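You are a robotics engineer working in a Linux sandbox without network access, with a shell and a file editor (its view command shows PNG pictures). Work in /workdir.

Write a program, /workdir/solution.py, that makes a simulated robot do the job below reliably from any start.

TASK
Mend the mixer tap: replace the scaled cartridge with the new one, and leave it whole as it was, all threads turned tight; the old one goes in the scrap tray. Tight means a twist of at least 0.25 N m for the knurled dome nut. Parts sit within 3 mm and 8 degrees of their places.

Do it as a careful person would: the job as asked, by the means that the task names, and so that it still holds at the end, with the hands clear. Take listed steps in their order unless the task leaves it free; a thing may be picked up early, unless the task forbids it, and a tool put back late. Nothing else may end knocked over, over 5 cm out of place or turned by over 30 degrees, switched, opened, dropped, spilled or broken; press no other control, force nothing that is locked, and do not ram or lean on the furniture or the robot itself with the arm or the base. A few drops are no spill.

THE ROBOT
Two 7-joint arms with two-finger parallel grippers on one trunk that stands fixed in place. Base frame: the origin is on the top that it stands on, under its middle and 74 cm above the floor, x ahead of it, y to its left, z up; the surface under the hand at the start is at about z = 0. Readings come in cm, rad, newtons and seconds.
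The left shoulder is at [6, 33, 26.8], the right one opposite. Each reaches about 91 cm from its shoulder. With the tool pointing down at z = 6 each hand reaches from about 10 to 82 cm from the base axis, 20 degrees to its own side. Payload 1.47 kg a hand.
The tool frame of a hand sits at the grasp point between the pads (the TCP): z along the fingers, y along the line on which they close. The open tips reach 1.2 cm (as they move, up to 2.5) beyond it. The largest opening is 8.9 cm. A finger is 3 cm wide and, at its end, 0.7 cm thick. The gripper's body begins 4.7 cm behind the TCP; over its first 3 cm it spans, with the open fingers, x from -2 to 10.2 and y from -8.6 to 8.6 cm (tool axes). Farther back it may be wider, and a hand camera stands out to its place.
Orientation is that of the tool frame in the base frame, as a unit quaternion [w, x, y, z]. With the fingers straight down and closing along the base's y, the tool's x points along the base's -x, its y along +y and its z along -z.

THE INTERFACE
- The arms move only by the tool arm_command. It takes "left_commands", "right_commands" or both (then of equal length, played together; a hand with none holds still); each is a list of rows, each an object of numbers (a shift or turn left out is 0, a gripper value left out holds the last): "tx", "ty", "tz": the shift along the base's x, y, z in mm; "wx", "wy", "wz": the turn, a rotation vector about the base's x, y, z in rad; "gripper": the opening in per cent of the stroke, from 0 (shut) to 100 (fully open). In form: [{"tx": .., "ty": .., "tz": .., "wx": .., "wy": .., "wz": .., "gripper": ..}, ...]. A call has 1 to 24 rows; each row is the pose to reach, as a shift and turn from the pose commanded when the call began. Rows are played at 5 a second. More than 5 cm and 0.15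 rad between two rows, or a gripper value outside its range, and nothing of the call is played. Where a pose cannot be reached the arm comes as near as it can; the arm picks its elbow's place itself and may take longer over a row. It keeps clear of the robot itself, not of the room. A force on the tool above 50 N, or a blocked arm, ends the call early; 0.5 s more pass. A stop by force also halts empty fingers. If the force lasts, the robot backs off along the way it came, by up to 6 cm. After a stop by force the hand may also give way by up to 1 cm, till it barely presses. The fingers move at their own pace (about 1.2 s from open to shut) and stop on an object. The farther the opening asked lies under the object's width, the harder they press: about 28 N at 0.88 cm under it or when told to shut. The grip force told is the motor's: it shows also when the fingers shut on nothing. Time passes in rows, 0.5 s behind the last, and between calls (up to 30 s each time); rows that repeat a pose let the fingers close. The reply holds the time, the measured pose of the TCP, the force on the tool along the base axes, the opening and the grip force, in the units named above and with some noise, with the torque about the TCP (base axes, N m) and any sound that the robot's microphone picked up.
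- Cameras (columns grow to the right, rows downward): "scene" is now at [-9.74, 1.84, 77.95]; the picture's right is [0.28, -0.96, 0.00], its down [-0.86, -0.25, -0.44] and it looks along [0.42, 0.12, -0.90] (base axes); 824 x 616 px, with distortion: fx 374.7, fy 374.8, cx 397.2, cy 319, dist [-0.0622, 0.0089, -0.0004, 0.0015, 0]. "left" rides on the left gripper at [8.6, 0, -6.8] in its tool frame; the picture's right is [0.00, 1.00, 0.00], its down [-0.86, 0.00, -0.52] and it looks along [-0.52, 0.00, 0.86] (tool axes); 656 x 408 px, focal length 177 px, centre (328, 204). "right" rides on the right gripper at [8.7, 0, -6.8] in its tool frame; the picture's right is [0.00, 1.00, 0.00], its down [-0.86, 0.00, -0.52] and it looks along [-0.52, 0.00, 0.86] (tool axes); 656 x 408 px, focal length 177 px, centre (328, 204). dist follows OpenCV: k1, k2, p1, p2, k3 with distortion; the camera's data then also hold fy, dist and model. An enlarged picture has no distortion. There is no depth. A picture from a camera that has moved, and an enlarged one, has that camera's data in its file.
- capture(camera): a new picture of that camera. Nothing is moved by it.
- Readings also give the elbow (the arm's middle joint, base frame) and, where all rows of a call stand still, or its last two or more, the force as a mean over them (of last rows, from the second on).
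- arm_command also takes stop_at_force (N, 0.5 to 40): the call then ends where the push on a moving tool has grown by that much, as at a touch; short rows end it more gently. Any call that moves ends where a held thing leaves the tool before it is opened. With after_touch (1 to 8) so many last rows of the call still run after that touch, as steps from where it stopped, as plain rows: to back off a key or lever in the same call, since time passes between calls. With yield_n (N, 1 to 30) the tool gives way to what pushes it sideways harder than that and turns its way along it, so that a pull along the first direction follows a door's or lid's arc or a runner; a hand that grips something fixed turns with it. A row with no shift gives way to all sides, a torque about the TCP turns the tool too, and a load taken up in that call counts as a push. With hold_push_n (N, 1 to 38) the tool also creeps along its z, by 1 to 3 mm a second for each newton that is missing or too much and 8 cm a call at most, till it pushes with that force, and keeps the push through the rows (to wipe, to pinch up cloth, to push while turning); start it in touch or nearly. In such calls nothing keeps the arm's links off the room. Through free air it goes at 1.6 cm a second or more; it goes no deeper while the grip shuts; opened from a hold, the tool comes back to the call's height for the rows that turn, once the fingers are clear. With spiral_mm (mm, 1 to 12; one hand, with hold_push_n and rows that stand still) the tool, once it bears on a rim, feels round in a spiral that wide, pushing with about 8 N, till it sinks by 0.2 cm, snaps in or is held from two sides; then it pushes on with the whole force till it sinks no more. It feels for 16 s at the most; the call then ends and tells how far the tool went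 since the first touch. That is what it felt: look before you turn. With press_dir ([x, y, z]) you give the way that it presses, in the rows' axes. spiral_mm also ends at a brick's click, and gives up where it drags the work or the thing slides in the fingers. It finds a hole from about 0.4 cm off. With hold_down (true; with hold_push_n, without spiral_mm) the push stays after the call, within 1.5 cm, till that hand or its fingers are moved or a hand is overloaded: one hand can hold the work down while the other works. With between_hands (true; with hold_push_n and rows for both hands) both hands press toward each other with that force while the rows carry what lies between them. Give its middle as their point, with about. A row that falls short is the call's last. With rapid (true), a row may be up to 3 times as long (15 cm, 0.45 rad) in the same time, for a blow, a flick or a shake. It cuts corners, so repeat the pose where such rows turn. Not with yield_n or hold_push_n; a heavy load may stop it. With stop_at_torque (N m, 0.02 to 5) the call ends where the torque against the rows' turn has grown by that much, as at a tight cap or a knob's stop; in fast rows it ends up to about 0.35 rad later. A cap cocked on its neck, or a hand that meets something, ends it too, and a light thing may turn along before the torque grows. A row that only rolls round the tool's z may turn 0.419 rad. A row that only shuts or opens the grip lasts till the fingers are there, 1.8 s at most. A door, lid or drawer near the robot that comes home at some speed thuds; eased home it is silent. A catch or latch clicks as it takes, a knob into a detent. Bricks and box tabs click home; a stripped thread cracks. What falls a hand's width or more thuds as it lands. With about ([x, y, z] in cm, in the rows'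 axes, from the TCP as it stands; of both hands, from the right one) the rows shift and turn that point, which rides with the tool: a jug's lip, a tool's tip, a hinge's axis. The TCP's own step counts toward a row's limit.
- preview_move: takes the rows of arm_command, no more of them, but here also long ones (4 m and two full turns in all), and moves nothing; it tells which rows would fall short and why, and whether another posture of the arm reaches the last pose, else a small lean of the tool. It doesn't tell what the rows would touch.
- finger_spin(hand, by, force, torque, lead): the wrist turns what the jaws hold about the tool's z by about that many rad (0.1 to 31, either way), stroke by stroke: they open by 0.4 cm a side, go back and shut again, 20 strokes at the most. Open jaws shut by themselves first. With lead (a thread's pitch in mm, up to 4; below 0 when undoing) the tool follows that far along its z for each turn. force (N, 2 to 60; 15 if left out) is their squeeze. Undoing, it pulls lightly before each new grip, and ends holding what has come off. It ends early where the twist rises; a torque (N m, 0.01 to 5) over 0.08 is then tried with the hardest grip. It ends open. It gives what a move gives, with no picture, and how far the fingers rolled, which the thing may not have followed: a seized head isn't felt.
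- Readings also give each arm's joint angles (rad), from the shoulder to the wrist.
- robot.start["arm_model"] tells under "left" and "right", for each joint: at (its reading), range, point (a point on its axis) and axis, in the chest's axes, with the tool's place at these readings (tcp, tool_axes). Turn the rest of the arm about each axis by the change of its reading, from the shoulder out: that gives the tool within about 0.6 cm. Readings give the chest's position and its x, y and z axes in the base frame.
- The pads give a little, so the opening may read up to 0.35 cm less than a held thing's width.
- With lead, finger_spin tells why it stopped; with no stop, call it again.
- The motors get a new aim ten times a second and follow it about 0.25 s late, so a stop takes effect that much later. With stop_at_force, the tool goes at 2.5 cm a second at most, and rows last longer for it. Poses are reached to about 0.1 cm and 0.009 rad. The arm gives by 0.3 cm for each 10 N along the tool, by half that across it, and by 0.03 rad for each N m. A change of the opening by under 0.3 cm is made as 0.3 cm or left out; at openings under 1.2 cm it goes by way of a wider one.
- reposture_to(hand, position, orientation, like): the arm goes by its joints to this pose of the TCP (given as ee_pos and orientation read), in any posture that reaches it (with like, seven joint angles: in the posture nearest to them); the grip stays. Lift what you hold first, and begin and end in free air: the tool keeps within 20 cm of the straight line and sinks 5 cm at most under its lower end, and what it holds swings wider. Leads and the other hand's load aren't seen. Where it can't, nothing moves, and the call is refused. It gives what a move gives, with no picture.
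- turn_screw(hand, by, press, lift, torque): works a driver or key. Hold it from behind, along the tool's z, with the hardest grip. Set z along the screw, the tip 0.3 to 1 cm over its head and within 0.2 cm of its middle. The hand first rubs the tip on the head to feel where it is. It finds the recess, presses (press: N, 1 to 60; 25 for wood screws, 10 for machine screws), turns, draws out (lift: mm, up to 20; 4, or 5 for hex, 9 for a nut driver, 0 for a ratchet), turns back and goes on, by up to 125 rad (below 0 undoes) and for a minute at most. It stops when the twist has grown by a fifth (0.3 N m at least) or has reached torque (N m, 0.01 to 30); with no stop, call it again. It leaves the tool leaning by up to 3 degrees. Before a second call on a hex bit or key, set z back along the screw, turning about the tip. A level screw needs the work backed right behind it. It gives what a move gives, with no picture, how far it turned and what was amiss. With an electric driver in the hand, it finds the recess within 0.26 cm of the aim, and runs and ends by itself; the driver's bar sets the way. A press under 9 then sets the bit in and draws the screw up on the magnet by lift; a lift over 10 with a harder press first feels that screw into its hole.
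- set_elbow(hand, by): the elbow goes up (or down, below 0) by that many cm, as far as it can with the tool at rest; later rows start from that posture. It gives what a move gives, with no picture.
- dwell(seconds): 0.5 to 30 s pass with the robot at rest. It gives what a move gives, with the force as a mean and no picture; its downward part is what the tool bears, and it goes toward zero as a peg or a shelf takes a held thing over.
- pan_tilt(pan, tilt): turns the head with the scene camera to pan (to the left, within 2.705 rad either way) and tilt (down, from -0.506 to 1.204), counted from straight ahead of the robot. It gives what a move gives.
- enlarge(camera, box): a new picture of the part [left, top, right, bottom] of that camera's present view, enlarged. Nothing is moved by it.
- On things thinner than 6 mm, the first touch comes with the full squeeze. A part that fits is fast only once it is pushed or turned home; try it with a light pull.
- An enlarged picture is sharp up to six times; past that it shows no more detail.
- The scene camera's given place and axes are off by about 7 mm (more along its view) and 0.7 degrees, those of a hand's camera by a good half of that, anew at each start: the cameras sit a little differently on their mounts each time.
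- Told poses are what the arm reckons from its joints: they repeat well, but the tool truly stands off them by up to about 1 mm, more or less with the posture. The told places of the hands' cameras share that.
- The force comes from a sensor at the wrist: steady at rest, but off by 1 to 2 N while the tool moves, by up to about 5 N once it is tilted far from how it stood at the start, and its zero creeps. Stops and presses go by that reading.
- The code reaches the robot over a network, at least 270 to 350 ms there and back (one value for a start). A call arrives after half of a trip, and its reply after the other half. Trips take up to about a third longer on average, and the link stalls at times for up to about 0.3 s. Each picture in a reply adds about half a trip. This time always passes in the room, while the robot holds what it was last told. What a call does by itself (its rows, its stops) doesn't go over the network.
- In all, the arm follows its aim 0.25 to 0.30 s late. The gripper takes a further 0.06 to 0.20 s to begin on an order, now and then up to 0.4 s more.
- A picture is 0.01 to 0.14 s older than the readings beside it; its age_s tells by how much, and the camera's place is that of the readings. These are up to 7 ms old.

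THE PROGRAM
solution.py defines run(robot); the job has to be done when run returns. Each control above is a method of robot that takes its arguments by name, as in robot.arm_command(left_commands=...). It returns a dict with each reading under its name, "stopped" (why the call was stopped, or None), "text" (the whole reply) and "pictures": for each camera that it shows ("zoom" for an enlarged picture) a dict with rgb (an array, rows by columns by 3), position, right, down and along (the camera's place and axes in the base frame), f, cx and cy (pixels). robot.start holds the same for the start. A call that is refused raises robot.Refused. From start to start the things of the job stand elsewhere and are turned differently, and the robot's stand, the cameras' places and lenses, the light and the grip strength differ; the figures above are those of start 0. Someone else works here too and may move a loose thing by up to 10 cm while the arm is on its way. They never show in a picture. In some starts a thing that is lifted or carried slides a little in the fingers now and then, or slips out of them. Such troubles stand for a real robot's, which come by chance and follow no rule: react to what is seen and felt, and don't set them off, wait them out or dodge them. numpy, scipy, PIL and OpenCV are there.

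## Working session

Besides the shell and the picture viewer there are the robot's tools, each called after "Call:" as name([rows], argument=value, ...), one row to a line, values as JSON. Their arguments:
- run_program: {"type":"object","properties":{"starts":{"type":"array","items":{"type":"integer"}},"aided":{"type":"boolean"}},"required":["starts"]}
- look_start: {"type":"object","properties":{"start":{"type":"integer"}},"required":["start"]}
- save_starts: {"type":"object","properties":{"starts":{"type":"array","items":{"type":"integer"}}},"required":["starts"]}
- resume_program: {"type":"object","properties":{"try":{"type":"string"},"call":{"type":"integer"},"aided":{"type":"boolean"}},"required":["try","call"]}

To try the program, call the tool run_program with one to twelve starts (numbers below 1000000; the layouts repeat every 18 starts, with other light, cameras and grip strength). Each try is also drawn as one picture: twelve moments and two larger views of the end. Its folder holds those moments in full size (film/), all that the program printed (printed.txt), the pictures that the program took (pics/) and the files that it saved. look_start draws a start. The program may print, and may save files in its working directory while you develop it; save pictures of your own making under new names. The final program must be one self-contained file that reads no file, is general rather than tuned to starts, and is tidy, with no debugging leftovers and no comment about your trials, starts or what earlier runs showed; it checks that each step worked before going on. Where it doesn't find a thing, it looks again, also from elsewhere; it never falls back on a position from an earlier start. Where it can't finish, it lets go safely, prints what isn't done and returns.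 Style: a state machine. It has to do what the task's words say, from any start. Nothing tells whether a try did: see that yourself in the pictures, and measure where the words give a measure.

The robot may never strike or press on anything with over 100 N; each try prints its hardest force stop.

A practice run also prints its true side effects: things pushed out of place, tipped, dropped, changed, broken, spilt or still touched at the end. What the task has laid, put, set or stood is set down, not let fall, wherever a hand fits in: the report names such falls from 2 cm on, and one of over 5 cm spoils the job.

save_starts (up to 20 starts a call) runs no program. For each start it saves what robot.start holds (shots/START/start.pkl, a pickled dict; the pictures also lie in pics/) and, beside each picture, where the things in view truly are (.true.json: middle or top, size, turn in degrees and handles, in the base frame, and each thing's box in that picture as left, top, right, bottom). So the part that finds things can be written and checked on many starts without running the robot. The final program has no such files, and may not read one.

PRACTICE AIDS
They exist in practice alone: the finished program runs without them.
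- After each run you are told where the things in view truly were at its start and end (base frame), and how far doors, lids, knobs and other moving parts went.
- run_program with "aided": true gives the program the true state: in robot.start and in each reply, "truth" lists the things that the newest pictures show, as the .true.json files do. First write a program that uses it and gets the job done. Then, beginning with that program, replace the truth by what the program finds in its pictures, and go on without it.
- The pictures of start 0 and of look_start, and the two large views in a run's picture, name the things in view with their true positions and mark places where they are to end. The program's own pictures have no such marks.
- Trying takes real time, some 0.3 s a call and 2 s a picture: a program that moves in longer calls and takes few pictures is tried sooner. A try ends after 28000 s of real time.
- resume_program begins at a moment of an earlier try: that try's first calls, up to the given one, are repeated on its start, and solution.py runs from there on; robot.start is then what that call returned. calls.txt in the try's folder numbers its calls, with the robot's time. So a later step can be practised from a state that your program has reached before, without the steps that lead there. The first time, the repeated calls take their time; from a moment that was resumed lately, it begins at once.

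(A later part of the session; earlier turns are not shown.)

```bash
cd /workdir; cat src/e_plan.py src/g_hands.py
```

```text
# ---------------------------------------------------------------- grips

HOVER = 4.5
SPARE_OPENING = 1.8
MOST_LEAN = 1.15


class Grip(NamedTuple):
    """A way to hold a part: the tool's pose in its frame. A square grip is the one for fitting it to the tap."""

    tool: np.ndarray
    width: float
    cost: float = 0.0
    square: bool = False


def grips_at(centre, width, costs, fits=False, frame=np.eye(4)):
    """Grips from all sides on a place of a part; costs are by the turn of the closing line, in degrees."""
    grips = []
    for (yaw, cost), pitch in itertools.product(costs.items(), np.arange(-180, 180, 7.5)):
        towards = shift(*centre) @ frame @ turn(z=np.radians(yaw)) @ DOWN @ turn(y=np.radians(pitch))
        for aside, depth, extra in ((0, 1.0, 0), (0, 0.55, 0.7), (-0.8, 0.55, 1.5), (0.8, 0.55, 1.5)):
            grips.append(Grip(towards @ shift(x=aside, z=depth - tip_reach(width)), width, cost + extra,
                              fits and pitch == 0 and extra == 0 and cost < 2))
    return grips


def cartridge_grips():
    return (grips_at((0, 0, 5.5), 1.0, {90: 0, -90: 0, 0: 0.6, 180: 0.6}, fits=True)
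            + grips_at((0, 0, 1.5), 3.5, dict.fromkeys(range(0, 360, 30), 3.0)))


GRIPS = {"lever": grips_at((0, 0, 1.35), 3.8, {yaw: min(3.0, 0.05 * abs(abs(yaw) - 90)) for yaw in range(-180, 180, 15)},
                           fits=True)
         + grips_at((0, -3.9, 2.6), 2.1, {90: 4.0, -90: 4.0})
         + grips_at((0, -3.9, 2.6), 0.65, {90: 4.0, -90: 4.0}, frame=turn(y=np.pi / 2)),
         "nut": grips_at((0, 0, 1.35), 5.25, dict.fromkeys(range(0, 360, 15), 0.0), fits=True),
         "old": cartridge_grips()}
GRIPS["new"] = GRIPS["old"]


def lean_of(tool):
    return np.arccos(np.clip(-tool[..., 2, 2], -1.0, 1.0))


def clears_ground(tools, width, level=0.0):
    """Whether the hand stays off the ground at some poses, both open and shut on a width."""
    balls = np.r_[finger_balls(width), finger_balls(width + SPARE_OPENING), PALM_BALLS + [0, 0, 0, 0.5]]
    return (tools[..., 2, :3] @ balls[:, :3].T + tools[..., 2, 3:] - balls[:, 3]).min(-1) > level + 0.2


def fits_round(name, grip):
    """Whether the hand can come to a grip and shut with nothing but its pads touching the part."""
    coming = [moved_balls(shift(z=-back), hand_balls(grip.width + SPARE_OPENING)) for back in (0, 1.2, 2.4, 3.6)]
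    balls = moved_balls(grip.tool, np.vstack(coming + [finger_balls(grip.width + 0.4)]))
    return SHAPES[name].gap(balls[:, :3], balls[:, 3]) > 0


def stance(name, grip):
    """The most upright pose in which a part can be set on the ground with a grip, or None."""
    axis, angle = unit(np.cross(grip.tool[:3, 2], [0, 0, -1.0])), lean_of(grip.tool)
    for tilt in np.arange(max(0.0, angle - MOST_LEAN), angle + 0.05, 0.05):
        pose = SHAPES[name].grounded(turn(*axis * tilt))
        if clears_ground(pose @ grip.tool, grip.width):
            return pose
    return None


def level_stance(name, pose):
    """The pose on the ground, upright or lying, that is nearest to a pose."""
    axis = unit(np.cross(pose[:3, 2], [0, 0, 1.0]))
    return SHAPES[name].grounded(turn(*axis * wrapped(tilt_of(pose), np.pi / 2)) @ pose)


# ---------------------------------------------------------------- the room

class Misfit(NamedTuple):
    aside: float
    up: float
    tilt: float
    yaw: float

    def within(self, up):
        return self.aside < 0.25 and self.up < up and self.tilt < 0.1 and abs(self.yaw) < 0.11


class Room:
    """What is known of the table and of the things on it, and where a hand may go."""

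    def __init__(self, arms):
        self.arms, self.mat, self.poses, self.last_seen = arms, Mat(), {}, {}

    def set_tap(self, pose):
        """Notes the pose of the tap while it is still whole."""
        self.poses["tap"] = pose
        self.poses.update({name: self.seat(name) for name in ("old", "nut", "lever")})

    def seat(self, name):
        return self.poses["tap"] @ shift(z=SEAT_HEIGHT[name])

    def over_tap(self, pose, aside=2):
        return "tap" in self.poses and pose[2, 3] > 7 and np.hypot(*(pose - self.poses["tap"])[:2, 3]) < aside

    def on_tap(self, name):
        return self.over_tap(self.poses[name])

    def misfit(self, name):
        """How far a part on the tap is from its seat: aside, up, tilted and turned."""
        pose = inverse(self.seat(name)) @ self.poses[name]
        return Misfit(np.hypot(*pose[:2, 3]), pose[2, 3], tilt_of(pose), wrapped(yaw_of(pose), PERIOD[name]))

    def in_tray(self, name):
        middle = carry(inverse(self.poses["tray"]) @ self.poses[name], SHAPES[name].middle)
        return bool((np.abs(middle) < [5.5, 4.5, 4.5]).all())

    def ground(self, places, name):
        """Some places where a thing may lie: for a part they are raised on the tap's plate and in the tray."""
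        places = np.array(places, float) * [1, 1, 0]
        for base, half, level in (("tap", (7, 6), PLATE_TOP), ("tray", (6, 5), TRAY_FLOOR)):
            if name in PARTS and base in self.poses:
                places[(np.abs(carry(inverse(self.poses[base]), places)[:, :2]) < half).all(1), 2] = level
        return places

    def hider(self, *skip, without=None):
        """A test of which points the robot (without one arm) and the things (but some) hide from a view."""
        poses = {**self.poses, **{arm.held: arm.load_pose for arm in self.arms if arm.held}}
        things = [(SHAPES[name], inverse(pose)) for name, pose in poses.items() if name not in skip]
        robot = np.vstack([arm.foot_balls() if arm is without else arm.balls() for arm in self.arms])

        def hidden(view, points):
            balls = robot[np.linalg.norm(robot[:, :3] - view.eye, axis=1) > robot[:, 3] + 1.5]
            rays, centres = points - view.eye, balls[:, :3] - view.eye
            lengths = np.linalg.norm(rays, axis=1, keepdims=True)
            ahead = rays @ centres.T / lengths
            misses = (centres ** 2).sum(1) - ahead ** 2 + (ahead - np.clip(ahead, 0, lengths)) ** 2
            covers = [(misses < balls[:, 3] ** 2).any(1)] + [solid.entry(view.eye, points) < 1 for solid in CAMERA_MAST]
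            return np.any(covers + [shape.hides(carry(into, view.eye), carry(into, points)) for shape, into in things], 0)

        return hidden

    def gap(self, balls, skip=()):
        """The least distance of some balls from the things, and from the wall behind the table."""
        points, radii = balls[:, :3], balls[:, 3]
        gaps = [SHAPES[name].gap(carry(inverse(pose), points), radii)
                for name, pose in self.poses.items() if name not in skip]
        return min(gaps + [(self.mat.room_ahead(points) - radii).min()])

    def robot_gap(self, arm, balls):
        """The least distance of some balls at the end of one arm from the rest of the robot."""
        others = np.vstack([each.foot_balls() if each is arm else each.balls() for each in self.arms])
        return min([ball_gap(balls, others)] + [(solid.distance(balls[:, :3]) - balls[:, 3]).min() for solid in CAMERA_MAST])

    def strain(self, arm, tool, opening, skip=()):
        """How awkward a pose of the hand is, from 0 up; None where it is out of reach or touches something."""
        fingers, palm = moved_balls(tool, finger_balls(opening)), moved_balls(tool, PALM_BALLS)
        gap = min(self.gap(fingers, skip), self.gap(palm) - 0.5)
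        own = self.robot_gap(arm, np.r_[fingers, palm])
        if gap < 0.2 or own < 0.5:
            return None
        joints = arm.posture(tool)
        if joints is None or self.gap(arm.link_balls(joints)) < 0.5:
            return None
        return (max(0, 2.5 - gap) + 0.5 * max(0, 5 - own) + 3 * max(0, abs(joints[6]) - 2.0) + 0.15 * abs(joints[6])
                + 8 * max(0, joints[3] - 2.9) + 4 * max(0, 1.35 - joints[3]))

    def path(self, arm, goal, opening):
        """The poses up and round the arm's foot to over a goal, as low as is clear, and those down to it; or None."""
        start, balls, ends = arm.aim, arm.end_balls(opening), []
        for tool, near in ((start, -arm.sense * arm.reading("joint angles")[6]), (goal, 0.0)):
            reach, bearing = arm.polar(tool[:3, 3])
            roll = near + wrapped(yaw_of(tool) - bearing - near)
            ends.append((np.array([reach, bearing, roll]), inverse(standing(*tool[:3, 3], yaw_of(tool))) @ tool))
        (first, first_lean), (last, last_lean) = ends
        length = np.hypot(last[0] - first[0], (last[1] - first[1]) * max(first[0], last[0]))
        angle = abs(last[1:].sum() - first[1:].sum()) + apart(first_lean, last_lean)[1]
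        level = []
        for share in np.linspace(0, 1, 2 + int(max(length / 3.0, angle / 0.13))):
            reach, bearing, roll = first + share * (last - first)
            x, y = arm.shoulder[:2] + reach * np.array([np.cos(bearing), np.sin(bearing)])
            level.append(standing(x, y, 0, bearing + roll) @ blend(first_lean, last_lean, share))

        def swept(poses):
            return np.vstack([moved_balls(pose, balls) for pose in poses])

        at_ends = min(0.5, self.gap(swept([start, goal])) - 0.05)
        sweep = swept(level)
        lowest = (8.0 if length > 4 else 3.0) - (sweep[:, 2] - sweep[:, 3]).min()
        for height in np.arange(max(start[2, 3], goal[2, 3], lowest), 47.0, 1.5):
            raised = sweep + [0, 0, height, 0]
            if self.gap(raised) > min(2.0, max(at_ends, 0.3 * length)) and self.robot_gap(arm, raised) > 0:
                across = [shift(z=height) @ pose for pose in level]
                up, down = straight(start, across[0]), straight(across[-1], goal)
                return (up + across[1:], down) if self.gap(swept(up + down)) >= at_ends else None
        return None

    def retreats(self, arm, places):
        """High poses of a hand, those first at which its arm is far from the air over some places."""
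        options = []
        for reach, bearing in itertools.product((26, 36), np.radians(np.arange(-135, 136, 15))):
            tool = standing(*arm.shoulder[:2], 38, bearing) @ shift(x=reach) @ DOWN
            strain = self.strain(arm, tool, STROKE)
            if strain is not None:
                balls = np.r_[arm.link_balls(arm.posture(tool)), moved_balls(tool, PALM_BALLS[::2])]
                gaps = np.linalg.norm(balls[:, None, :2] - np.array(places)[:, :2], axis=2) - balls[:, 3:]
                crowding = np.exp(-gaps / 6).max(1).sum()
                outside = self.mat.margin(place_of(tool)) == 0
                options.append((strain + 10 * crowding + 2 * outside + 0.02 * apart(tool, arm.aim)[0], tool))
        return cheapest(options)

    def free_spots(self, arm, name):
        """Places on the bare mat where an arm can well stand a part and take it up again, near the tap first."""
        places = self.mat.places(2.5, self.poses["tap"][:2, 3], 42)
        options = []
        for place in places[self.mat.margin(places) > 7]:
            column = np.array([[*place[:2], 2, 3.0], [*place[:2], 9, 4.5], [*place[:2], 16, 6.0]])
            gap = min(self.gap(column, [name]), self.robot_gap(arm, column) - 3)
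            if gap > 2 and 25 < arm.polar(place)[0] < 60:
                cost = 0.1 * np.linalg.norm(place - place_of(self.poses["tap"])) + 0.6 * max(0, 6 - gap)
                options.append((cost, place))
        return cheapest(options)

    def tray_spots(self):
        return carry(self.poses["tray"], sorted(grid((0, -1.7, 1.7, -3.4, 3.4), (0, -2.4, 2.4), [TRAY_FLOOR]).tolist(),
                                                key=lambda spot: np.hypot(*spot[:2])))

    def placings(self, arm, name, grip, pose, spots, room):
        """The ways to set a part down on some spots in a stance, with some room round it, as (strain, pose)."""
        hand_yaw = yaw_of(pose @ grip.tool)
        for spot in spots:
            bearing = arm.polar(spot)[1]
            options = []
            for roll in np.radians([0, 30, -30, 60, -60, 90, -90, 120, -120, 145, -145]):
                placed = standing(*spot, bearing + roll - hand_yaw) @ pose
                outline = moved_balls(placed, SHAPES[name].balls)
                outline[:, 2] = np.maximum(outline[:, 2], 1.5)
                if min(self.gap(outline, [name]), self.robot_gap(arm, outline)) > room:
                    strain = self.strain(arm, placed @ grip.tool, grip.width + SPARE_OPENING, [name])
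                    if strain is not None and arm.posture(shift(z=6) @ placed @ grip.tool) is not None:
                        options.append((strain, placed))
                if len(options) == 3:
                    break
            yield from sorted(options, key=lambda option: option[0])

    def seatings(self, arm, name, grip):
        """The ways to fit a part to the tap with a grip, as (strain, pose)."""
        seats = [self.seat(name) @ turn(z=angle) for angle in ALIKE_TURNS[name]]
        for seat in sorted(seats, key=lambda seat: abs(arm.roll(seat @ grip.tool))):
            strain = self.strain(arm, seat @ grip.tool, grip.width + SPARE_OPENING, PARTS)
            if strain is not None:
                yield strain, seat

    def grips(self, arm, name, rate):
        """The grips by which an arm can take a part, the best first; rate(grip) is a further cost, or None."""
        pose, grips = self.poses[name], GRIPS[name]
        tools, widths = pose @ np.array([grip.tool for grip in grips]), np.array([grip.width for grip in grips])
        usable = (lean_of(tools) < MOST_LEAN) & (np.abs(tools[:, 2, 1]) < 0.3 + np.sin(tilt_of(pose)) * self.on_tap(name))
        if name in ("old", "new") and tilt_of(pose) > 0.8:
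            usable &= widths > 2
        for width in np.unique(widths):
            usable[widths == width] &= clears_ground(tools[widths == width], width)
        rated = [(rate(grips[i]), i) for i in np.flatnonzero(usable)]
        rated = sorted((cost + grips[i].cost + 3 * lean_of(tools[i]) + 2 * abs(tools[i, 2, 1]), i)
                       for cost, i in rated if cost is not None)
        waiting = []
        for cost, i in rated:
            while waiting and waiting[0][0] <= cost:
                yield grips[waiting.pop(0)[1]]
            if fits_round(name, grips[i]):
                strain = self.strain(arm, tools[i], grips[i].width + SPARE_OPENING, [name])
                if strain is not None and arm.posture(tools[i] @ shift(z=-HOVER)) is not None:
                    waiting = sorted(waiting + [(cost + strain, i)])
        yield from (grips[i] for _, i in waiting)


# ---------------------------------------------------------------- handling

TRIES = 12
MOST_PUSH = 40.0


class Hands:
    """What the arms can do: go about, look for things, take parts, set them down and press them."""

    def __init__(self, link, room, eyes):
        self.link, self.room, self.eyes = link, room, eyes
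        self.main = room.arms[0]

    # going about

    def check(self, arm, stopped=None):
        """Raises a setback where the load has gone or a move met something."""
        if arm.held and (arm.opening < arm.hold.width - 0.55 or "left the tool" in (stopped or "")):
            name = arm.held
            self.link.call("dwell", seconds=2.0)
            if arm.opening < 0.4:
                self.room.last_seen[name], arm.held, arm.hold = arm.load_pose, None, None
                raise Setback(f"the {NAMES[name]} slipped out of the fingers")
            arm.hold = arm.hold._replace(width=arm.opening, square=False)
            raise Setback(f"the {NAMES[name]} shifted in the fingers")
        if stopped:
            raise Setback(f"a move was stopped: {stopped}")

    def move(self, arm, goal, step=3.0, **options):
        self.check(arm, arm.line(goal, step, **options))

    def feel(self, arm, goal, force, step=0.3):
        """Moves slowly toward a pose; tells whether something was met on the way."""
        stopped = arm.line(goal, step, stop_at_force=force)
        met = "as much as was asked" in (stopped or "")
        self.check(arm, None if met else stopped)
        return met

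    def settle(self, arm):
        arm.settle(np.clip(self.room.gap(moved_balls(arm.aim, arm.end_balls(arm.opening))) / 2, 0.15, 1.5))
        self.check(arm)

    def travel(self, arm, goal, opening=None, then=()):
        """Takes a hand to a pose, if there is a clear way and it can then go on to some more poses."""
        legs = self.room.path(arm, goal, max(arm.opening, opening or 0))
        if legs is None or not arm.can_follow([*legs[0], *legs[1], *then]):
            return False
        for leg in legs:
            self.check(arm, arm.play(leg, opening))
            self.settle(arm)
        if apart(arm.pose, goal)[0] > 0.5:
            raise Setback("the arm fell short of its goal")
        return True

    def travel_to_any(self, arm, goals, opening=None):
        return any(self.travel(arm, goal, opening) for goal in itertools.islice(goals, TRIES))

    def retire(self, arm, places):
        """Takes an arm up and out of the way of work at some places."""
        self.travel_to_any(arm, self.room.retreats(arm, places), STROKE)

    # looking

    def go_look(self, arm, points, rolls, stand):
        """Brings a hand's camera to where it sees some points, at one of some rolls and near a stand from them."""
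        centre, hidden = points.mean(0) * [1, 1, 0], self.room.hider(without=arm)
        options = []
        for (rank, roll), change in itertools.product(enumerate(rolls), grid((0, -6, 6, 14), (0, -6, 6), (0, 4, 9))):
            tool = standing(*centre, arm.polar(centre)[1] + roll) @ shift(*stand + change) @ DOWN
            strain = self.room.strain(arm, tool, STROKE)
            if strain is not None and self.room.gap(moved_balls(tool, hand_balls(STROKE))) > 3:
                view = self.eyes.foreseen(arm.side, tool)
                seen = view.shows(view.project(points), 15) & ~hidden(view, points)
                options.append((strain + 8 * (1 - seen.mean()) + 0.2 * rank + 0.15 * np.linalg.norm(change), tool))
        return self.travel_to_any(arm, cheapest(options), STROKE)

    def outlooks(self, near):
        """Moves the cameras to one outlook after another, at first round a pose if there is one."""
        yield
        height = 28 if {"tap", "leaflet"} <= self.room.poses.keys() else 36
        other = next(arm for arm in self.room.arms if arm is not self.main)
        areas = [] if near is None else [(self.main, place_of(near))]
        areas += [(arm, arm.shoulder + circle(32, count=6)[i]) for i in (0, 1, -1) for arm in (self.main, other)]
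        for arm, centre in areas:
            self.link.call("pan_tilt", pan=float(np.arctan2(centre[1], centre[0] + 10)), tilt=1.1)
            for roll in (0.0, 2.0, -2.0):
                points = self.room.ground(centre + np.r_[circle(8, count=8), circle(16, count=8)], "tap")
                if self.go_look(arm, points + [0, 0, 1.5], roll + np.array([0, 0.4, -0.4]), np.array([10, 0, height])):
                    if height > 30:
                        self.room.mat.add(self.eyes.wide(arm.side))
                    yield
            if arm is other:
                self.retire(arm, [self.main.shoulder + [25, 0, 0], [25, 0, 0]])

    def find(self, name, arm=None):
        """Looks for a thing: with an arm's camera where it should be, then everywhere and from elsewhere."""
        room = self.room
        expected = room.last_seen[name] = room.poses.pop(name, room.last_seen.get(name))
        best = Sighting(0.0, expected)
        if arm is not None:
            best = self.eyes.examine(name, arm.side, expected)
        if best.merit < CREDIBLE:
            for count, _ in enumerate(self.outlooks(expected)):
                best = max(best, self.eyes.seek(name, expected), key=lambda sighting: sighting.merit)
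                if best.merit > max(CREDIBLE, 0.6 - 0.05 * count):
                    break
            else:
                raise Setback(f"the {NAMES[name]} is nowhere to be seen")
        room.poses[name] = best.pose

    def look_at(self, name, height):
        """Takes the working hand to a good view of a thing, and measures it anew."""
        points = carry(self.room.poses[name], SHAPES[name].points[::4])
        self.go_look(self.main, points, np.radians([0, 45, -45, 90, -90, 135, -135]), np.array([6, 0, height]))
        self.find(name, self.main)

    def calibrate(self, arm, name):
        """Looks at the tap from all round with an arm's camera to learn how that is mounted; gives the tap's pose."""
        tap, shots = self.room.poses["tap"], []
        points = carry(tap, SHAPES[name].points[::3])
        for roll, stand in ((-1.9, (-2, 4, 23)), (-0.6, (5, -4, 25)), (0.6, (-2, -4, 23)), (1.9, (5, 4, 25))):
            if self.go_look(arm, points, roll + np.array([0, 0.3, -0.3, 0.6, -0.6]), np.array(stand)):
                hidden = self.room.hider(*("tap", *PARTS) if name == "whole" else ["tap"])
                for area in (circle(8, 1.0), circle(3, SHAPES[name].corners[:, 2].max() - 1.5)):
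                    shots.append((self.eyes.close_up(arm.side, carry(tap, area), 1.5), hidden))
        if len(shots) < 4:
            raise Setback("the tap cannot be seen from enough sides")
        return self.eyes.calibrate(arm.side, SHAPES[name], shots)

    # taking

    def take(self, arm, name, rate):
        """Grips a part in the way that rates best, after a last look at it; tells whether there was a way."""
        for _ in range(5):
            expected = self.room.poses[name]
            for grip in itertools.islice(self.room.grips(arm, name, rate), TRIES):
                tool = expected @ grip.tool
                if self.travel(arm, tool @ shift(z=-HOVER), grip.width + SPARE_OPENING, then=[tool]):
                    break
            else:
                return False
            if not self.room.on_tap(name) or self.room.misfit(name).aside > 1e-6:
                self.find(name, arm)
            distance, angle = apart(tool, self.room.poses[name] @ grip.tool)
            if distance < 0.6 and angle < 0.15 and apart(arm.aim, tool)[0] < HOVER + 1:
                self.close_on(arm, name, grip)
                return True
        raise Setback(f"the {NAMES[name]} is not where it was seen")

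    def close_on(self, arm, name, grip):
        tool = self.room.poses[name] @ grip.tool
        self.move(arm, tool @ shift(z=-HOVER))
        met = self.feel(arm, tool, 6, step=1.0) and apart(arm.pose, tool)[0] > 0.25
        if not met:
            arm.grip(0)
        self.room.last_seen[name] = self.room.poses.pop(name)
        if met or abs(arm.opening - grip.width) > 0.4:
            arm.grip(grip.width + SPARE_OPENING)
            self.move(arm, tool @ shift(z=-HOVER))
            raise Setback(f"the fingers missed the {NAMES[name]}")
        arm.held, arm.hold = name, grip

    def lift(self, arm):
        """Raises the load, gently while it is on the tap."""
        name, pose = arm.held, arm.load_pose
        rise = CLEAR_HEIGHT[name] + 0.5 - pose[2, 3] if self.room.over_tap(pose) else 0.0
        if rise > 0 and self.feel(arm, shift(z=rise) @ arm.aim, 10 if name == "nut" else MOST_PUSH):
            raise Setback(f"the {NAMES[name]} does not come off")
        self.move(arm, shift(z=1.0 if rise > 0 else 2.5) @ arm.aim, 1.0)

    # setting down

    def bring_over(self, arm, poses, height):
        """Carries the load to some height over the first of some poses that can be reached, and gives that pose."""
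        for pose in itertools.islice(poses, TRIES):
            tool = pose @ arm.hold.tool
            if self.travel(arm, shift(z=height) @ tool, then=[tool]):
                return pose
        raise Setback(f"there is no way to bring the {NAMES[arm.held]} to its place")

    def lower(self, arm, pose, free):
        """Lowers the load to a pose till it touches, by feel from some height on; gives the height that is left."""
        self.eyes.measure_load(arm)
        tool = pose @ arm.hold.tool
        self.move(arm, shift(z=max(free, arm.aim[2, 3] - tool[2, 3])) @ tool)
        self.move(arm, shift(z=free) @ tool)
        self.feel(arm, shift(z=-1.0) @ tool, 4)
        return arm.pose[2, 3] - tool[2, 3]

    def release(self, arm):
        """Opens the fingers and draws the hand back."""
        name, opening = arm.held, arm.opening + SPARE_OPENING
        self.room.poses[name], arm.held, arm.hold = arm.load_pose, None, None
        arm.grip(opening)
        self.move(arm, arm.aim @ shift(z=-HOVER), 1.5)

    def set_down(self, arm, pose):
        name = arm.held
        if self.lower(arm, pose, 1.2) > 0.8:
            raise Setback(f"something is in the way of the {NAMES[name]}")
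        self.release(arm)
        self.find(name, arm)

    def park(self, arm):
        """Stands the load, as upright as its grip allows, on a bare place where the working hand can take it."""
        name, grip = arm.held, arm.hold
        pose = stance(name, grip)
        pose = level_stance(name, arm.load_pose) if pose is None else pose
        spots = self.room.free_spots(self.main, name)
        for _ in range(4):
            placed = self.bring_over(arm, (each for _, each in self.room.placings(arm, name, grip, pose, spots, 2.5)), 7.5)
            under = carry(placed, SHAPES[name].corners[::3]) * [1, 1, 0]
            if self.eyes.shows_mat(arm.side, (under[:, None] + circle(1.5, count=4)).reshape(-1, 3)):
                self.set_down(arm, placed)
                return
            spots = [spot for spot in spots if np.linalg.norm(spot[:2] - placed[:2, 3]) > 10]
        raise Setback(f"there is no bare place for the {NAMES[name]}")

    # getting a part into the right grip

    def fetch(self, name, rate):
        """Takes a part up in the working hand, after standing it elsewhere or otherwise as long as no grip rates."""
        for _ in range(6):
            if self.take(self.main, name, rate):
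                self.lift(self.main)
                return
            self.rearrange(name)
        raise Setback(f"the {NAMES[name]} cannot be got into the right grip")

    def rearrange(self, name):
        def rate(grip):
            pose = stance(name, grip)
            return None if pose is None else 8 * tilt_of(pose) + 4 * carry(pose, SHAPES[name].middle)[2]

        if self.take(self.main, name, rate):
            self.lift(self.main)
            self.park(self.main)
            return
        other = next(arm for arm in self.room.arms if arm is not self.main)
        places = [place_of(self.room.poses[each]) for each in ("tap", name)]
        self.retire(self.main, places)
        try:
            if other.side not in self.eyes.calibrated:
                self.calibrate(other, "tap")
            if not self.take(other, name, rate):
                raise Setback(f"the {NAMES[name]} lies where no hand can take it")
            self.lift(other)
            self.park(other)
        finally:
            if not other.held:
                self.retire(other, [place_of(pose) for pose in self.room.poses.values()])

    # pressing and turning

    def press(self, arm, enough):
        """Pushes down step by step, giving way sideways, till enough(push) holds or the push is as hard as is safe."""
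        zero, felt = arm.force_at_rest(), np.zeros(3)
        for _ in range(30):
            if enough(felt[2]) or felt[2] > MOST_PUSH:
                break
            sink = np.clip(0.03 * (MOST_PUSH + 2 - felt[2]), 0.05, 0.25 if arm.held else 0.12)
            self.check(arm, arm.play([shift(*0.012 * felt[:2], -sink) @ arm.aim] * 3))
            felt = arm.force - zero
        self.check(arm, arm.play([arm.pose] * 3))

    def spin(self, arm, way, **options):
        """Turns what the fingers hold, stroke by stroke, till that stops; tells why, or None."""
        for _ in range(4):
            reply = self.link.call("finger_spin", hand=arm.side, by=31 * way, force=40, lead=1.5 * way, **options)
            arm.aim = arm.pose
            if reply["stopped"]:
                return reply["stopped"]
        return None
```

```bash
cd /workdir; cat src/h_job.py dev/fake.py dev/data.py dev/vis.py
```

```text
# ---------------------------------------------------------------- the job

TIGHT_TWIST = 0.45
MOST_VISITS = 7
STEPS = {"survey": "finding the things", "measure_tap": "measuring the tap", "remove_lever": "taking the lever off",
         "remove_nut": "undoing the dome nut", "scrap_old": "putting the scaled cartridge in the tray",
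         "fit_cartridge": "fitting the new cartridge", "fit_nut": "setting the dome nut on",
         "tighten_nut": "tightening the dome nut", "fit_lever": "setting the lever on",
         "latch_lever": "pressing the lever home", "inspect": "the last look"}


class Job:
    """A state machine: each state is a method that does one step, checks it and names the next state."""

    def __init__(self, robot):
        self.link = Link(robot)
        self.room = Room([Arm(self.link, side) for side in ("right", "left")])
        self.eyes = Eyes(self.link, self.room)
        self.hands = Hands(self.link, self.room, self.eyes)
        self.mended = False

    @property
    def arm(self):
        return self.hands.main

    def run(self):
        state, visits, shaken = "survey", Counter(), False
        while state != "done" and visits[state] < MOST_VISITS:
            visits[state] += 1
            try:
                if shaken:
                    self.take_stock()
                state, shaken = getattr(self, state)(), False
            except Setback as setback:
                print(f"Setback in {STEPS[state]}: {setback}.")
                shaken = True
        self.withdraw()
        if state == "done":
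            print("The tap is mended.")
        else:
            print("Not done:", "; ".join(list(STEPS.values())[list(STEPS).index(state):]))

    def empty(self, arm):
        """Lets go of a part where it sits on the tap, else sets it down on the mat."""
        pose = arm.load_pose
        if self.room.over_tap(pose) and pose[2, 3] < SEAT_HEIGHT[arm.held] + 0.8:
            self.hands.release(arm)
        else:
            self.hands.lift(arm)
            self.hands.park(arm)

    def take_stock(self):
        """After a setback: empties the hands and finds the things that have gone."""
        for arm in self.room.arms:
            if arm.held:
                self.empty(arm)
        for name in (*PARTS, "tray") if "tap" in self.room.poses else ():
            if name not in self.room.poses:
                self.hands.find(name)

    def withdraw(self):
        """Leaves both hands empty and clear of the things."""
        for arm in self.room.arms:
            try:
                if arm.held:
                    self.empty(arm)
            except Setback:
                if arm.held:
                    arm.line(shift(z=-arm.aim[2, 3]) @ arm.aim, 0.5, stop_at_force=4)
                    arm.held = None
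                    arm.grip(arm.opening + SPARE_OPENING)
            if arm.aim[2, 3] < 30:
                arm.line(shift(z=30 - arm.aim[2, 3]) @ arm.aim, stop_at_force=10)

    def fetch_to_fit(self, name):
        """Takes a part in a grip with which it can be fitted, holds it over the tap and lowers it till it touches."""
        def rate(grip):
            return next(self.room.seatings(self.arm, name, grip), [None])[0] if grip.square else None

        self.hands.fetch(name, rate)
        rim = CLEAR_HEIGHT[name] - SEAT_HEIGHT[name]
        seats = (seat for _, seat in self.room.seatings(self.arm, name, self.arm.hold))
        seat = self.hands.bring_over(self.arm, seats, rim + 1.5)
        return self.hands.lower(self.arm, seat, rim + 0.6)

    def height_left(self, name):
        return self.arm.load_pose[2, 3] - SEAT_HEIGHT[name]

    def feel_for_hole(self):
        stopped = self.arm.play([self.arm.aim] * 3, hold_push_n=8, spiral_mm=3)
        self.hands.check(self.arm, stopped if "left the tool" in (stopped or "") else None)

    def let_go_and_look(self, name):
        self.hands.release(self.arm)
        self.hands.find(name, self.arm)

    def sits(self, name, up):
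        return self.room.on_tap(name) and self.room.misfit(name).within(up)

    # the states

    def survey(self):
        room = self.room
        for camera in CAMERAS:
            room.mat.add(self.eyes.wide(camera))
        for name in ("leaflet", "whole", "tray", "new"):
            if name not in room.poses:
                self.hands.find(name)
        room.set_tap(room.poses.pop("whole"))
        return "measure_tap"

    def measure_tap(self):
        room = self.room
        work = [place_of(room.poses[name]) for name in ("tap", "tap", "tap", "tray", "new")]
        self.hands.main, idle = sorted(room.arms, key=lambda arm: sum(
            max(0, 25 - reach, reach - 58) + 0.01 * abs(reach - 40) for reach, _ in map(arm.polar, work)))
        self.hands.retire(idle, work)
        room.set_tap(self.hands.calibrate(self.arm, "whole"))
        self.hands.look_at("leaflet", 34)
        return "remove_lever"

    def remove_lever(self):
        if self.room.on_tap("lever"):
            self.hands.fetch("lever", lambda grip: 0.0 if grip.square else 10.0)
            self.hands.park(self.arm)
        return "remove_nut"

    def remove_nut(self):
        if self.room.on_tap("nut"):
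            if not self.hands.take(self.arm, "nut", lambda grip: 0.0 if grip.square else None):
                raise Setback("the dome nut is out of reach")
            if "come off" not in (self.hands.spin(self.arm, -1) or ""):
                self.let_go_and_look("nut")
                raise Setback("the dome nut is still on its thread")
            self.hands.lift(self.arm)
            self.hands.park(self.arm)
        return "scrap_old"

    def scrap_old(self):
        room, arm = self.room, self.arm

        def placings(grip):
            pose = level_stance("old", room.poses["old"] if "old" in room.poses else arm.load_pose)
            return room.placings(arm, "old", grip, pose, room.tray_spots(), 0.5)

        if not room.in_tray("old"):
            self.hands.fetch("old", lambda grip: next(placings(grip), [None])[0])
            for _ in range(3):
                tray = room.poses["tray"]
                pose = self.hands.bring_over(arm, (each for _, each in placings(arm.hold)), 7.5)
                sighting = self.eyes.examine("tray", arm.side, tray)
                if sighting.merit < CREDIBLE:
                    room.last_seen["tray"] = room.poses.pop("tray")
                    raise Setback("the scrap tray is not where it was")
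                room.poses["tray"] = sighting.pose
                if apart(tray, sighting.pose)[0] < 0.5:
                    break
            self.hands.set_down(arm, pose)
            if not room.in_tray("old"):
                raise Setback("the scaled cartridge is not in the tray")
        return "inspect" if self.mended else "fit_cartridge"

    def fit_cartridge(self):
        if not self.sits("new", 0.2):
            if self.fetch_to_fit("new") > 2.6:
                self.feel_for_hole()
            if self.height_left("new") > 2.6:
                raise Setback("the new cartridge does not find the bore")
            self.hands.press(self.arm, lambda push: push > 25 and self.height_left("new") < 0.15)
            self.let_go_and_look("new")
            if not self.sits("new", 0.2):
                raise Setback("the new cartridge is not down in its seat")
        return "fit_nut"

    def fit_nut(self):
        if not self.sits("nut", 0.8):
            if self.fetch_to_fit("nut") > 0.85:
                self.feel_for_hole()
            self.let_go_and_look("nut")
            if not self.sits("nut", 0.8):
                raise Setback("the dome nut does not sit square on its thread")
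        return "tighten_nut"

    def tighten_nut(self):
        room = self.room
        room.poses["nut"] = shift(z=room.misfit("nut").up) @ room.seat("nut")
        if not self.hands.take(self.arm, "nut", lambda grip: 0.0 if grip.square else None):
            raise Setback("the dome nut is out of reach")
        stopped = self.hands.spin(self.arm, 1, torque=TIGHT_TWIST)
        self.let_go_and_look("nut")
        if "rose to the torque" not in (stopped or "") or not self.sits("nut", 0.18):
            print("The dome nut did not run down tight; it is taken off again.")
            return "remove_nut"
        return "fit_lever"

    def fit_lever(self):
        if not self.sits("lever", 0.6):
            if self.fetch_to_fit("lever") > 1.0:
                self.feel_for_hole()
            self.let_go_and_look("lever")
            if not self.sits("lever", 0.6):
                raise Setback("the lever does not sit on the stem")
        return "latch_lever"

    def latch_lever(self):
        room, arm = self.room, self.arm
        top = room.seat("lever") @ shift(z=2.56 + tip_reach(0))
        tools = cheapest((strain if strain is None else strain + abs(np.sin(yaw)), tool)
                         for yaw in np.radians(range(0, 360, 30)) for tool in [top @ turn(z=yaw) @ DOWN]
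                         for strain in [room.strain(arm, tool, 0, ["lever"])])
        if not self.hands.travel_to_any(arm, [shift(z=2.5) @ tool for tool in tools]):
            raise Setback("the lever is out of reach")
        arm.grip(0)
        self.link.sounds.clear()
        if self.hands.feel(arm, shift(z=-3.0) @ arm.aim, 3):
            self.hands.press(arm, lambda push: self.link.heard("snap"))
        self.hands.move(arm, shift(z=2.5) @ arm.aim)
        arm.grip(STROKE)
        self.hands.find("lever", arm)
        if not (self.link.heard("snap") or self.lever_holds()) or not self.sits("lever", 0.2):
            return "fit_lever"
        self.mended = True
        return "inspect"

    def lever_holds(self):
        """Tries the lever with a light pull."""
        if not self.hands.take(self.arm, "lever", lambda grip: 0.0 if grip.square else None):
            raise Setback("the lever is out of reach")
        start, zero = self.arm.aim, self.arm.force_at_rest()
        for rise in np.arange(0.04, 0.3, 0.04):
            self.arm.play([shift(z=rise) @ start] * 3)
            pull = zero[2] - self.arm.force[2]
            if pull > 3.5:
                break
        self.hands.feel(self.arm, start, 8, step=0.1)
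        self.let_go_and_look("lever")
        return pull > 3.5 and not self.link.heard("pop")

    def inspect(self):
        self.hands.look_at("old", 22)
        sighting = self.eyes.examine("tray", self.arm.side, self.room.poses["tray"])
        if sighting.merit > CREDIBLE:
            self.room.poses["tray"] = sighting.pose
        return "done" if self.room.in_tray("old") else "scrap_old"


def run(robot):
    Job(robot).run()
# kinematic stand-in for the robot: checks planning and job logic offline (vision = truth)
import sys,time,copy,traceback; sys.path.insert(0,'/workdir/dev')
import vis; from vis import *
G=Job.run.__globals__
class Fake:
    class Refused(Exception): pass
    def __init__(s,n,verbose=False):
        s.start=shot(n); s.now={k:v for k,v in s.start.items()}; l=StillLink(s.start); s.model={a:Arm(l,a) for a in('left','right')}
        s.cmd={a:m.pose for a,m in s.model.items()}; s.t=0; s.calls=Counter(); s.verbose=verbose
        lay=layout(n); s.true={k:lay[k] for k in('tap','tray','new','leaflet') if k in lay}
        if 'tray' not in s.true: s.true['tray']={4:standing(25,3,0,.3),9:standing(40,-45,0,.3),15:standing(20,0,0,.3)}[n%18]
        for k in('old','nut','lever'): s.true[k]=s.true['tap']@shift(z=SEAT_HEIGHT[k])
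        s.true['whole']=s.true['tap']; s.mingap=99
    def reply(s,text='',stopped=None): return {**s.now,'t':s.t,'text':text,'stopped':stopped,'pictures':{}}
    def poses(s,side,rows):
        out=[]
        for r in rows:
            P=turn(r['wx'],r['wy'],r['wz'])@s.cmd[side]; P[:3,3]=s.cmd[side][:3,3]+np.array([r['tx'],r['ty'],r['tz']])/10; out.append(P)
        return out
    def set(s,side,P):
        s.cmd[side]=P; s.now[side+'_ee_pos']=list(P[:3,3]); s.now[side+'_orientation']=list(np.roll(Rotation.from_matrix(P[:3,:3]).as_quat(),1))
        j=s.model[side].posture(P)
        if j is not None: s.now[side+'_joint angles']=list(j)
    def arm_command(s,left_commands=None,right_commands=None,**o):
        side='left' if left_commands else 'right'; rows=left_commands or right_commands; ps=s.poses(side,rows); s.t+=.2*len(rows)+.8
        for a,b in zip([s.cmd[side]]+ps,ps):
            d,an=apart(a,b)
            if d>5 or an>.15: raise s.Refused(f'row too long {d:.1f} {an:.2f}')
        s.set(side,ps[-1])
        if 'gripper' in rows[-1]: s.now[side+'_grip_width']=rows[-1]['gripper']*STROKE/100 or s.width
        return s.reply()
    def preview_move(s,left_commands=None,right_commands=None):
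        side='left' if left_commands else 'right'; ps=s.poses(side,left_commands or right_commands); s.t+=.3
        old=G['ROLL_LIMIT']; G['ROLL_LIMIT']=3.0; bad=[p for p in ps[::2]+ps[-1:] if s.model[side].posture(p) is None]; G['ROLL_LIMIT']=old
        if bad and s.verbose: print('      preview short',place_of(bad[0]))
        s.calls['short']+=bool(bad)
        return s.reply('fall short' if bad else 'ok')
    def reposture_to(s,**k): s.t+=1; return s.reply()
    def dwell(s,seconds): return s.reply()
    def pan_tilt(s,**k): return s.reply()
def install(job,fake,events):
    room,eyes,hands=job.room,job.eyes,job.hands; true=fake.true
    def sighting(name,guess):
        P=true[name]
        if guess is not None: P=min((P@turn(z=a) for a in ALIKE_TURNS.get(name,[0])),key=lambda e:apart(e,guess)[1])
        return Sighting(.9,P)
    eyes.wide=lambda c:View(fake.start['pictures'][c]); eyes.close_up=lambda *a:None
    eyes.examine=lambda n,c,g:sighting(n,g) if apart(true[n],g)[0]<4 else Sighting(0,g); eyes.seek=sighting
    eyes.shows_mat=lambda *a:True; eyes.measure_load=lambda a:True
    eyes.calibrate=lambda side,sh,shots:(eyes.calibrated.add(side),fake.calls.update(shots=len(shots)),true['tap'])[2]
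    close_on=hands.close_on
    def close(arm,name,grip):
        fake.width=grip.width; close_on(arm,name,grip); fake.width=0
        if fake.verbose: print(f'   {fake.t:.0f} {arm.side} takes {name} at',place_of(true[name]),'tilt',round(np.degrees(tilt_of(true[name]))),'lean',round(np.degrees(lean_of(arm.pose))),'roll',round(arm.roll(arm.pose),1),'w',grip.width)
    hands.close_on=close
    def feel(arm,goal,force,step=.3):
        down=arm.held and goal[2,3]<arm.aim[2,3]-.5
        arm.line(shift(z=1.0)@goal if down else goal,step); return bool(down) or force==3
    hands.feel=feel; hands.press=lambda arm,enough:job.link.sounds.append('heard: snap')
    hands.spin=lambda arm,way,**o:'come off' if way<0 else 'rose to the torque'
    release=hands.release
    def rel(arm):
        n=arm.held; P=arm.load_pose
        if not room.over_tap(P):
            t=np.degrees(tilt_of(P)); m=carry(P,SHAPES[n].middle); z=room.ground([m],n)[0,2]
            if t<35: Q=turn(z=yaw_of(P))
            elif n=='lever': Q=min(TOPPLED[n],key=lambda r:apart(r,P)[1])
            else: Q=level_stance(n,P)
            P=shift(*m[:2],z)@SHAPES[n].grounded(Q@shift(*-np.zeros(3)))
        true[n]=P; release(arm); fake.calls['puts']+=1
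        if fake.verbose: print(f'   {fake.t:.0f} puts {n} at',place_of(P),'tilt',round(np.degrees(tilt_of(arm.aim@inverse(np.eye(4))))),round(np.degrees(tilt_of(P))))
    hands.release=rel
    for state,f in events.items():
        def wrap(state=state,f=f,old=getattr(job,state),done=[]):
            if not done: done.append(1); f(job,fake)
            return old()
        setattr(job,state,wrap)
def play(n,events={},verbose=False):
    fake=Fake(n,verbose); fake.width=0; job=Job(fake); install(job,fake,events); t0=time.time(); out=[]
    G['print']=lambda *a:(out.append(' '.join(map(str,a))),verbose and print(*a))
    try: job.run()
    except Exception: out.append(traceback.format_exc()[-900:])
    print(n,job.arm.side,f'sim {fake.t:.0f}s cpu {time.time()-t0:.0f}s',dict(fake.calls),out[:3],out[3:][-1:],flush=True)
    return job,fake
if __name__=='__main__':
    for n in map(int,sys.argv[1:]): play(n,verbose=len(sys.argv)<4)
# datasets for offline checks
import json,pickle,glob,sys,os,numpy as np
def load(*names):
    g={}
    for n in names: exec(compile(open(f'/workdir/src/{n}.py').read(),n,'exec'),g)
    return g
TN={'lever':'tap lever','nut':'knurled dome nut','old':'scaled cartridge','new':'new cartridge','tray':'scrap tray','leaflet':'leaflet'}
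def st(x,y,z,yaw):
    c,s=np.cos(yaw),np.sin(yaw); return np.array([[c,-s,0,x],[s,c,0,y],[0,0,1,z],[0,0,0,1.]])
def poses(raw):
    out={}
    for k,n in TN.items():
        if n in raw:
            t=raw[n]; P=st(*t['centre'][:2],t['foot_top_z'][0],np.radians(t['yaw']))
            if k=='lever': P=P@st(0,3.45,0,0)
            out[k]=P
    return out
TRAYS={4:None}
def layout(s):
    s%=18; th={}
    for f in glob.glob(f'/workdir/shots/{s}/pics/*.true.json'):
        for t in json.load(open(f))['things']: th[t['name']]=t
    P=poses(th); P['tap']=st(*P['nut'][:2,3],0,np.radians(th['tap lever']['yaw']))
    if s==14: P['tray']=st(44.7,-34.5,0,np.radians(-51))
    return P
def shot(s): return pickle.load(open(f'/workdir/shots/{s}/start.pkl','rb'))
def log(r): return pickle.load(open(f'/workdir/runs/{r}/log.pkl','rb'))
import sys,time; sys.path.insert(0,'/workdir/dev')
from data import *
globals().update(load(*[os.path.basename(f)[:-3] for f in sorted(glob.glob('/workdir/src/*.py'))]))
np.set_printoptions(precision=2,suppress=True,linewidth=190,legacy='1.25')
class StillLink:
    def __init__(s,start): s.now=start; s.pictures=dict(start['pictures']); s.sounds=[]
def world(start):
    l=StillLink(start); arms=[Arm(l,s) for s in ('right','left')]; room=Room(arms); return l,room,Eyes(l,room)
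def draw(view,items,hidden=lambda v,p:np.zeros(len(p),bool),k=1.0,text=''):
    im=cv2.resize(np.ascontiguousarray(view.rgb[...,::-1]),None,fx=k,fy=k,interpolation=cv2.INTER_CUBIC)
    for n,P in items:
        sh=SHAPES[n] if isinstance(n,str) else n
        p,t=sh.edges(carry(inverse(P),view.eye)); p=carry(P,p); t=t@P[:3,:3].T
        if not len(p): continue
        ok=~hidden(view,p)
        for u in view.project(p[ok]): cv2.circle(im,tuple(np.round(((u+.5)*k-.5)*16).astype(int).clip(-30000,30000)),int(16*1.2),(0,255,255),-1,cv2.LINE_AA,4)
    cv2.putText(im,text,(3,16),cv2.FONT_HERSHEY_SIMPLEX,0.6,(255,0,255),2)
    return im
def sheet(ims,cols,out='/workdir/dev/m.png',w=None):
    w=w or ims[0].shape[1]; ims=[cv2.resize(i,(w,int(w*i.shape[0]/i.shape[1])),interpolation=cv2.INTER_AREA) for i in ims]
    h=max(i.shape[0] for i in ims); ims=[np.pad(i,((0,h-i.shape[0]),(0,0),(0,0))) for i in ims]
    while len(ims)%cols: ims.append(np.zeros_like(ims[0]))
    cv2.imwrite(out,np.vstack([np.hstack(ims[k:k+cols]) for k in range(0,len(ims),cols)]))
def err(n,P,T):
    d=min((inverse(T)@P@turn(z=a) for a in ALIKE_TURNS.get(n,[0,np.pi] if n=='tray' else [0])),key=lambda d:np.linalg.norm(rotvec_of(d)))
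    return f"{carry(P,SHAPES[n].middle)-carry(T,SHAPES[n].middle)}{np.degrees(rotvec_of(d)).round(0)}"
```

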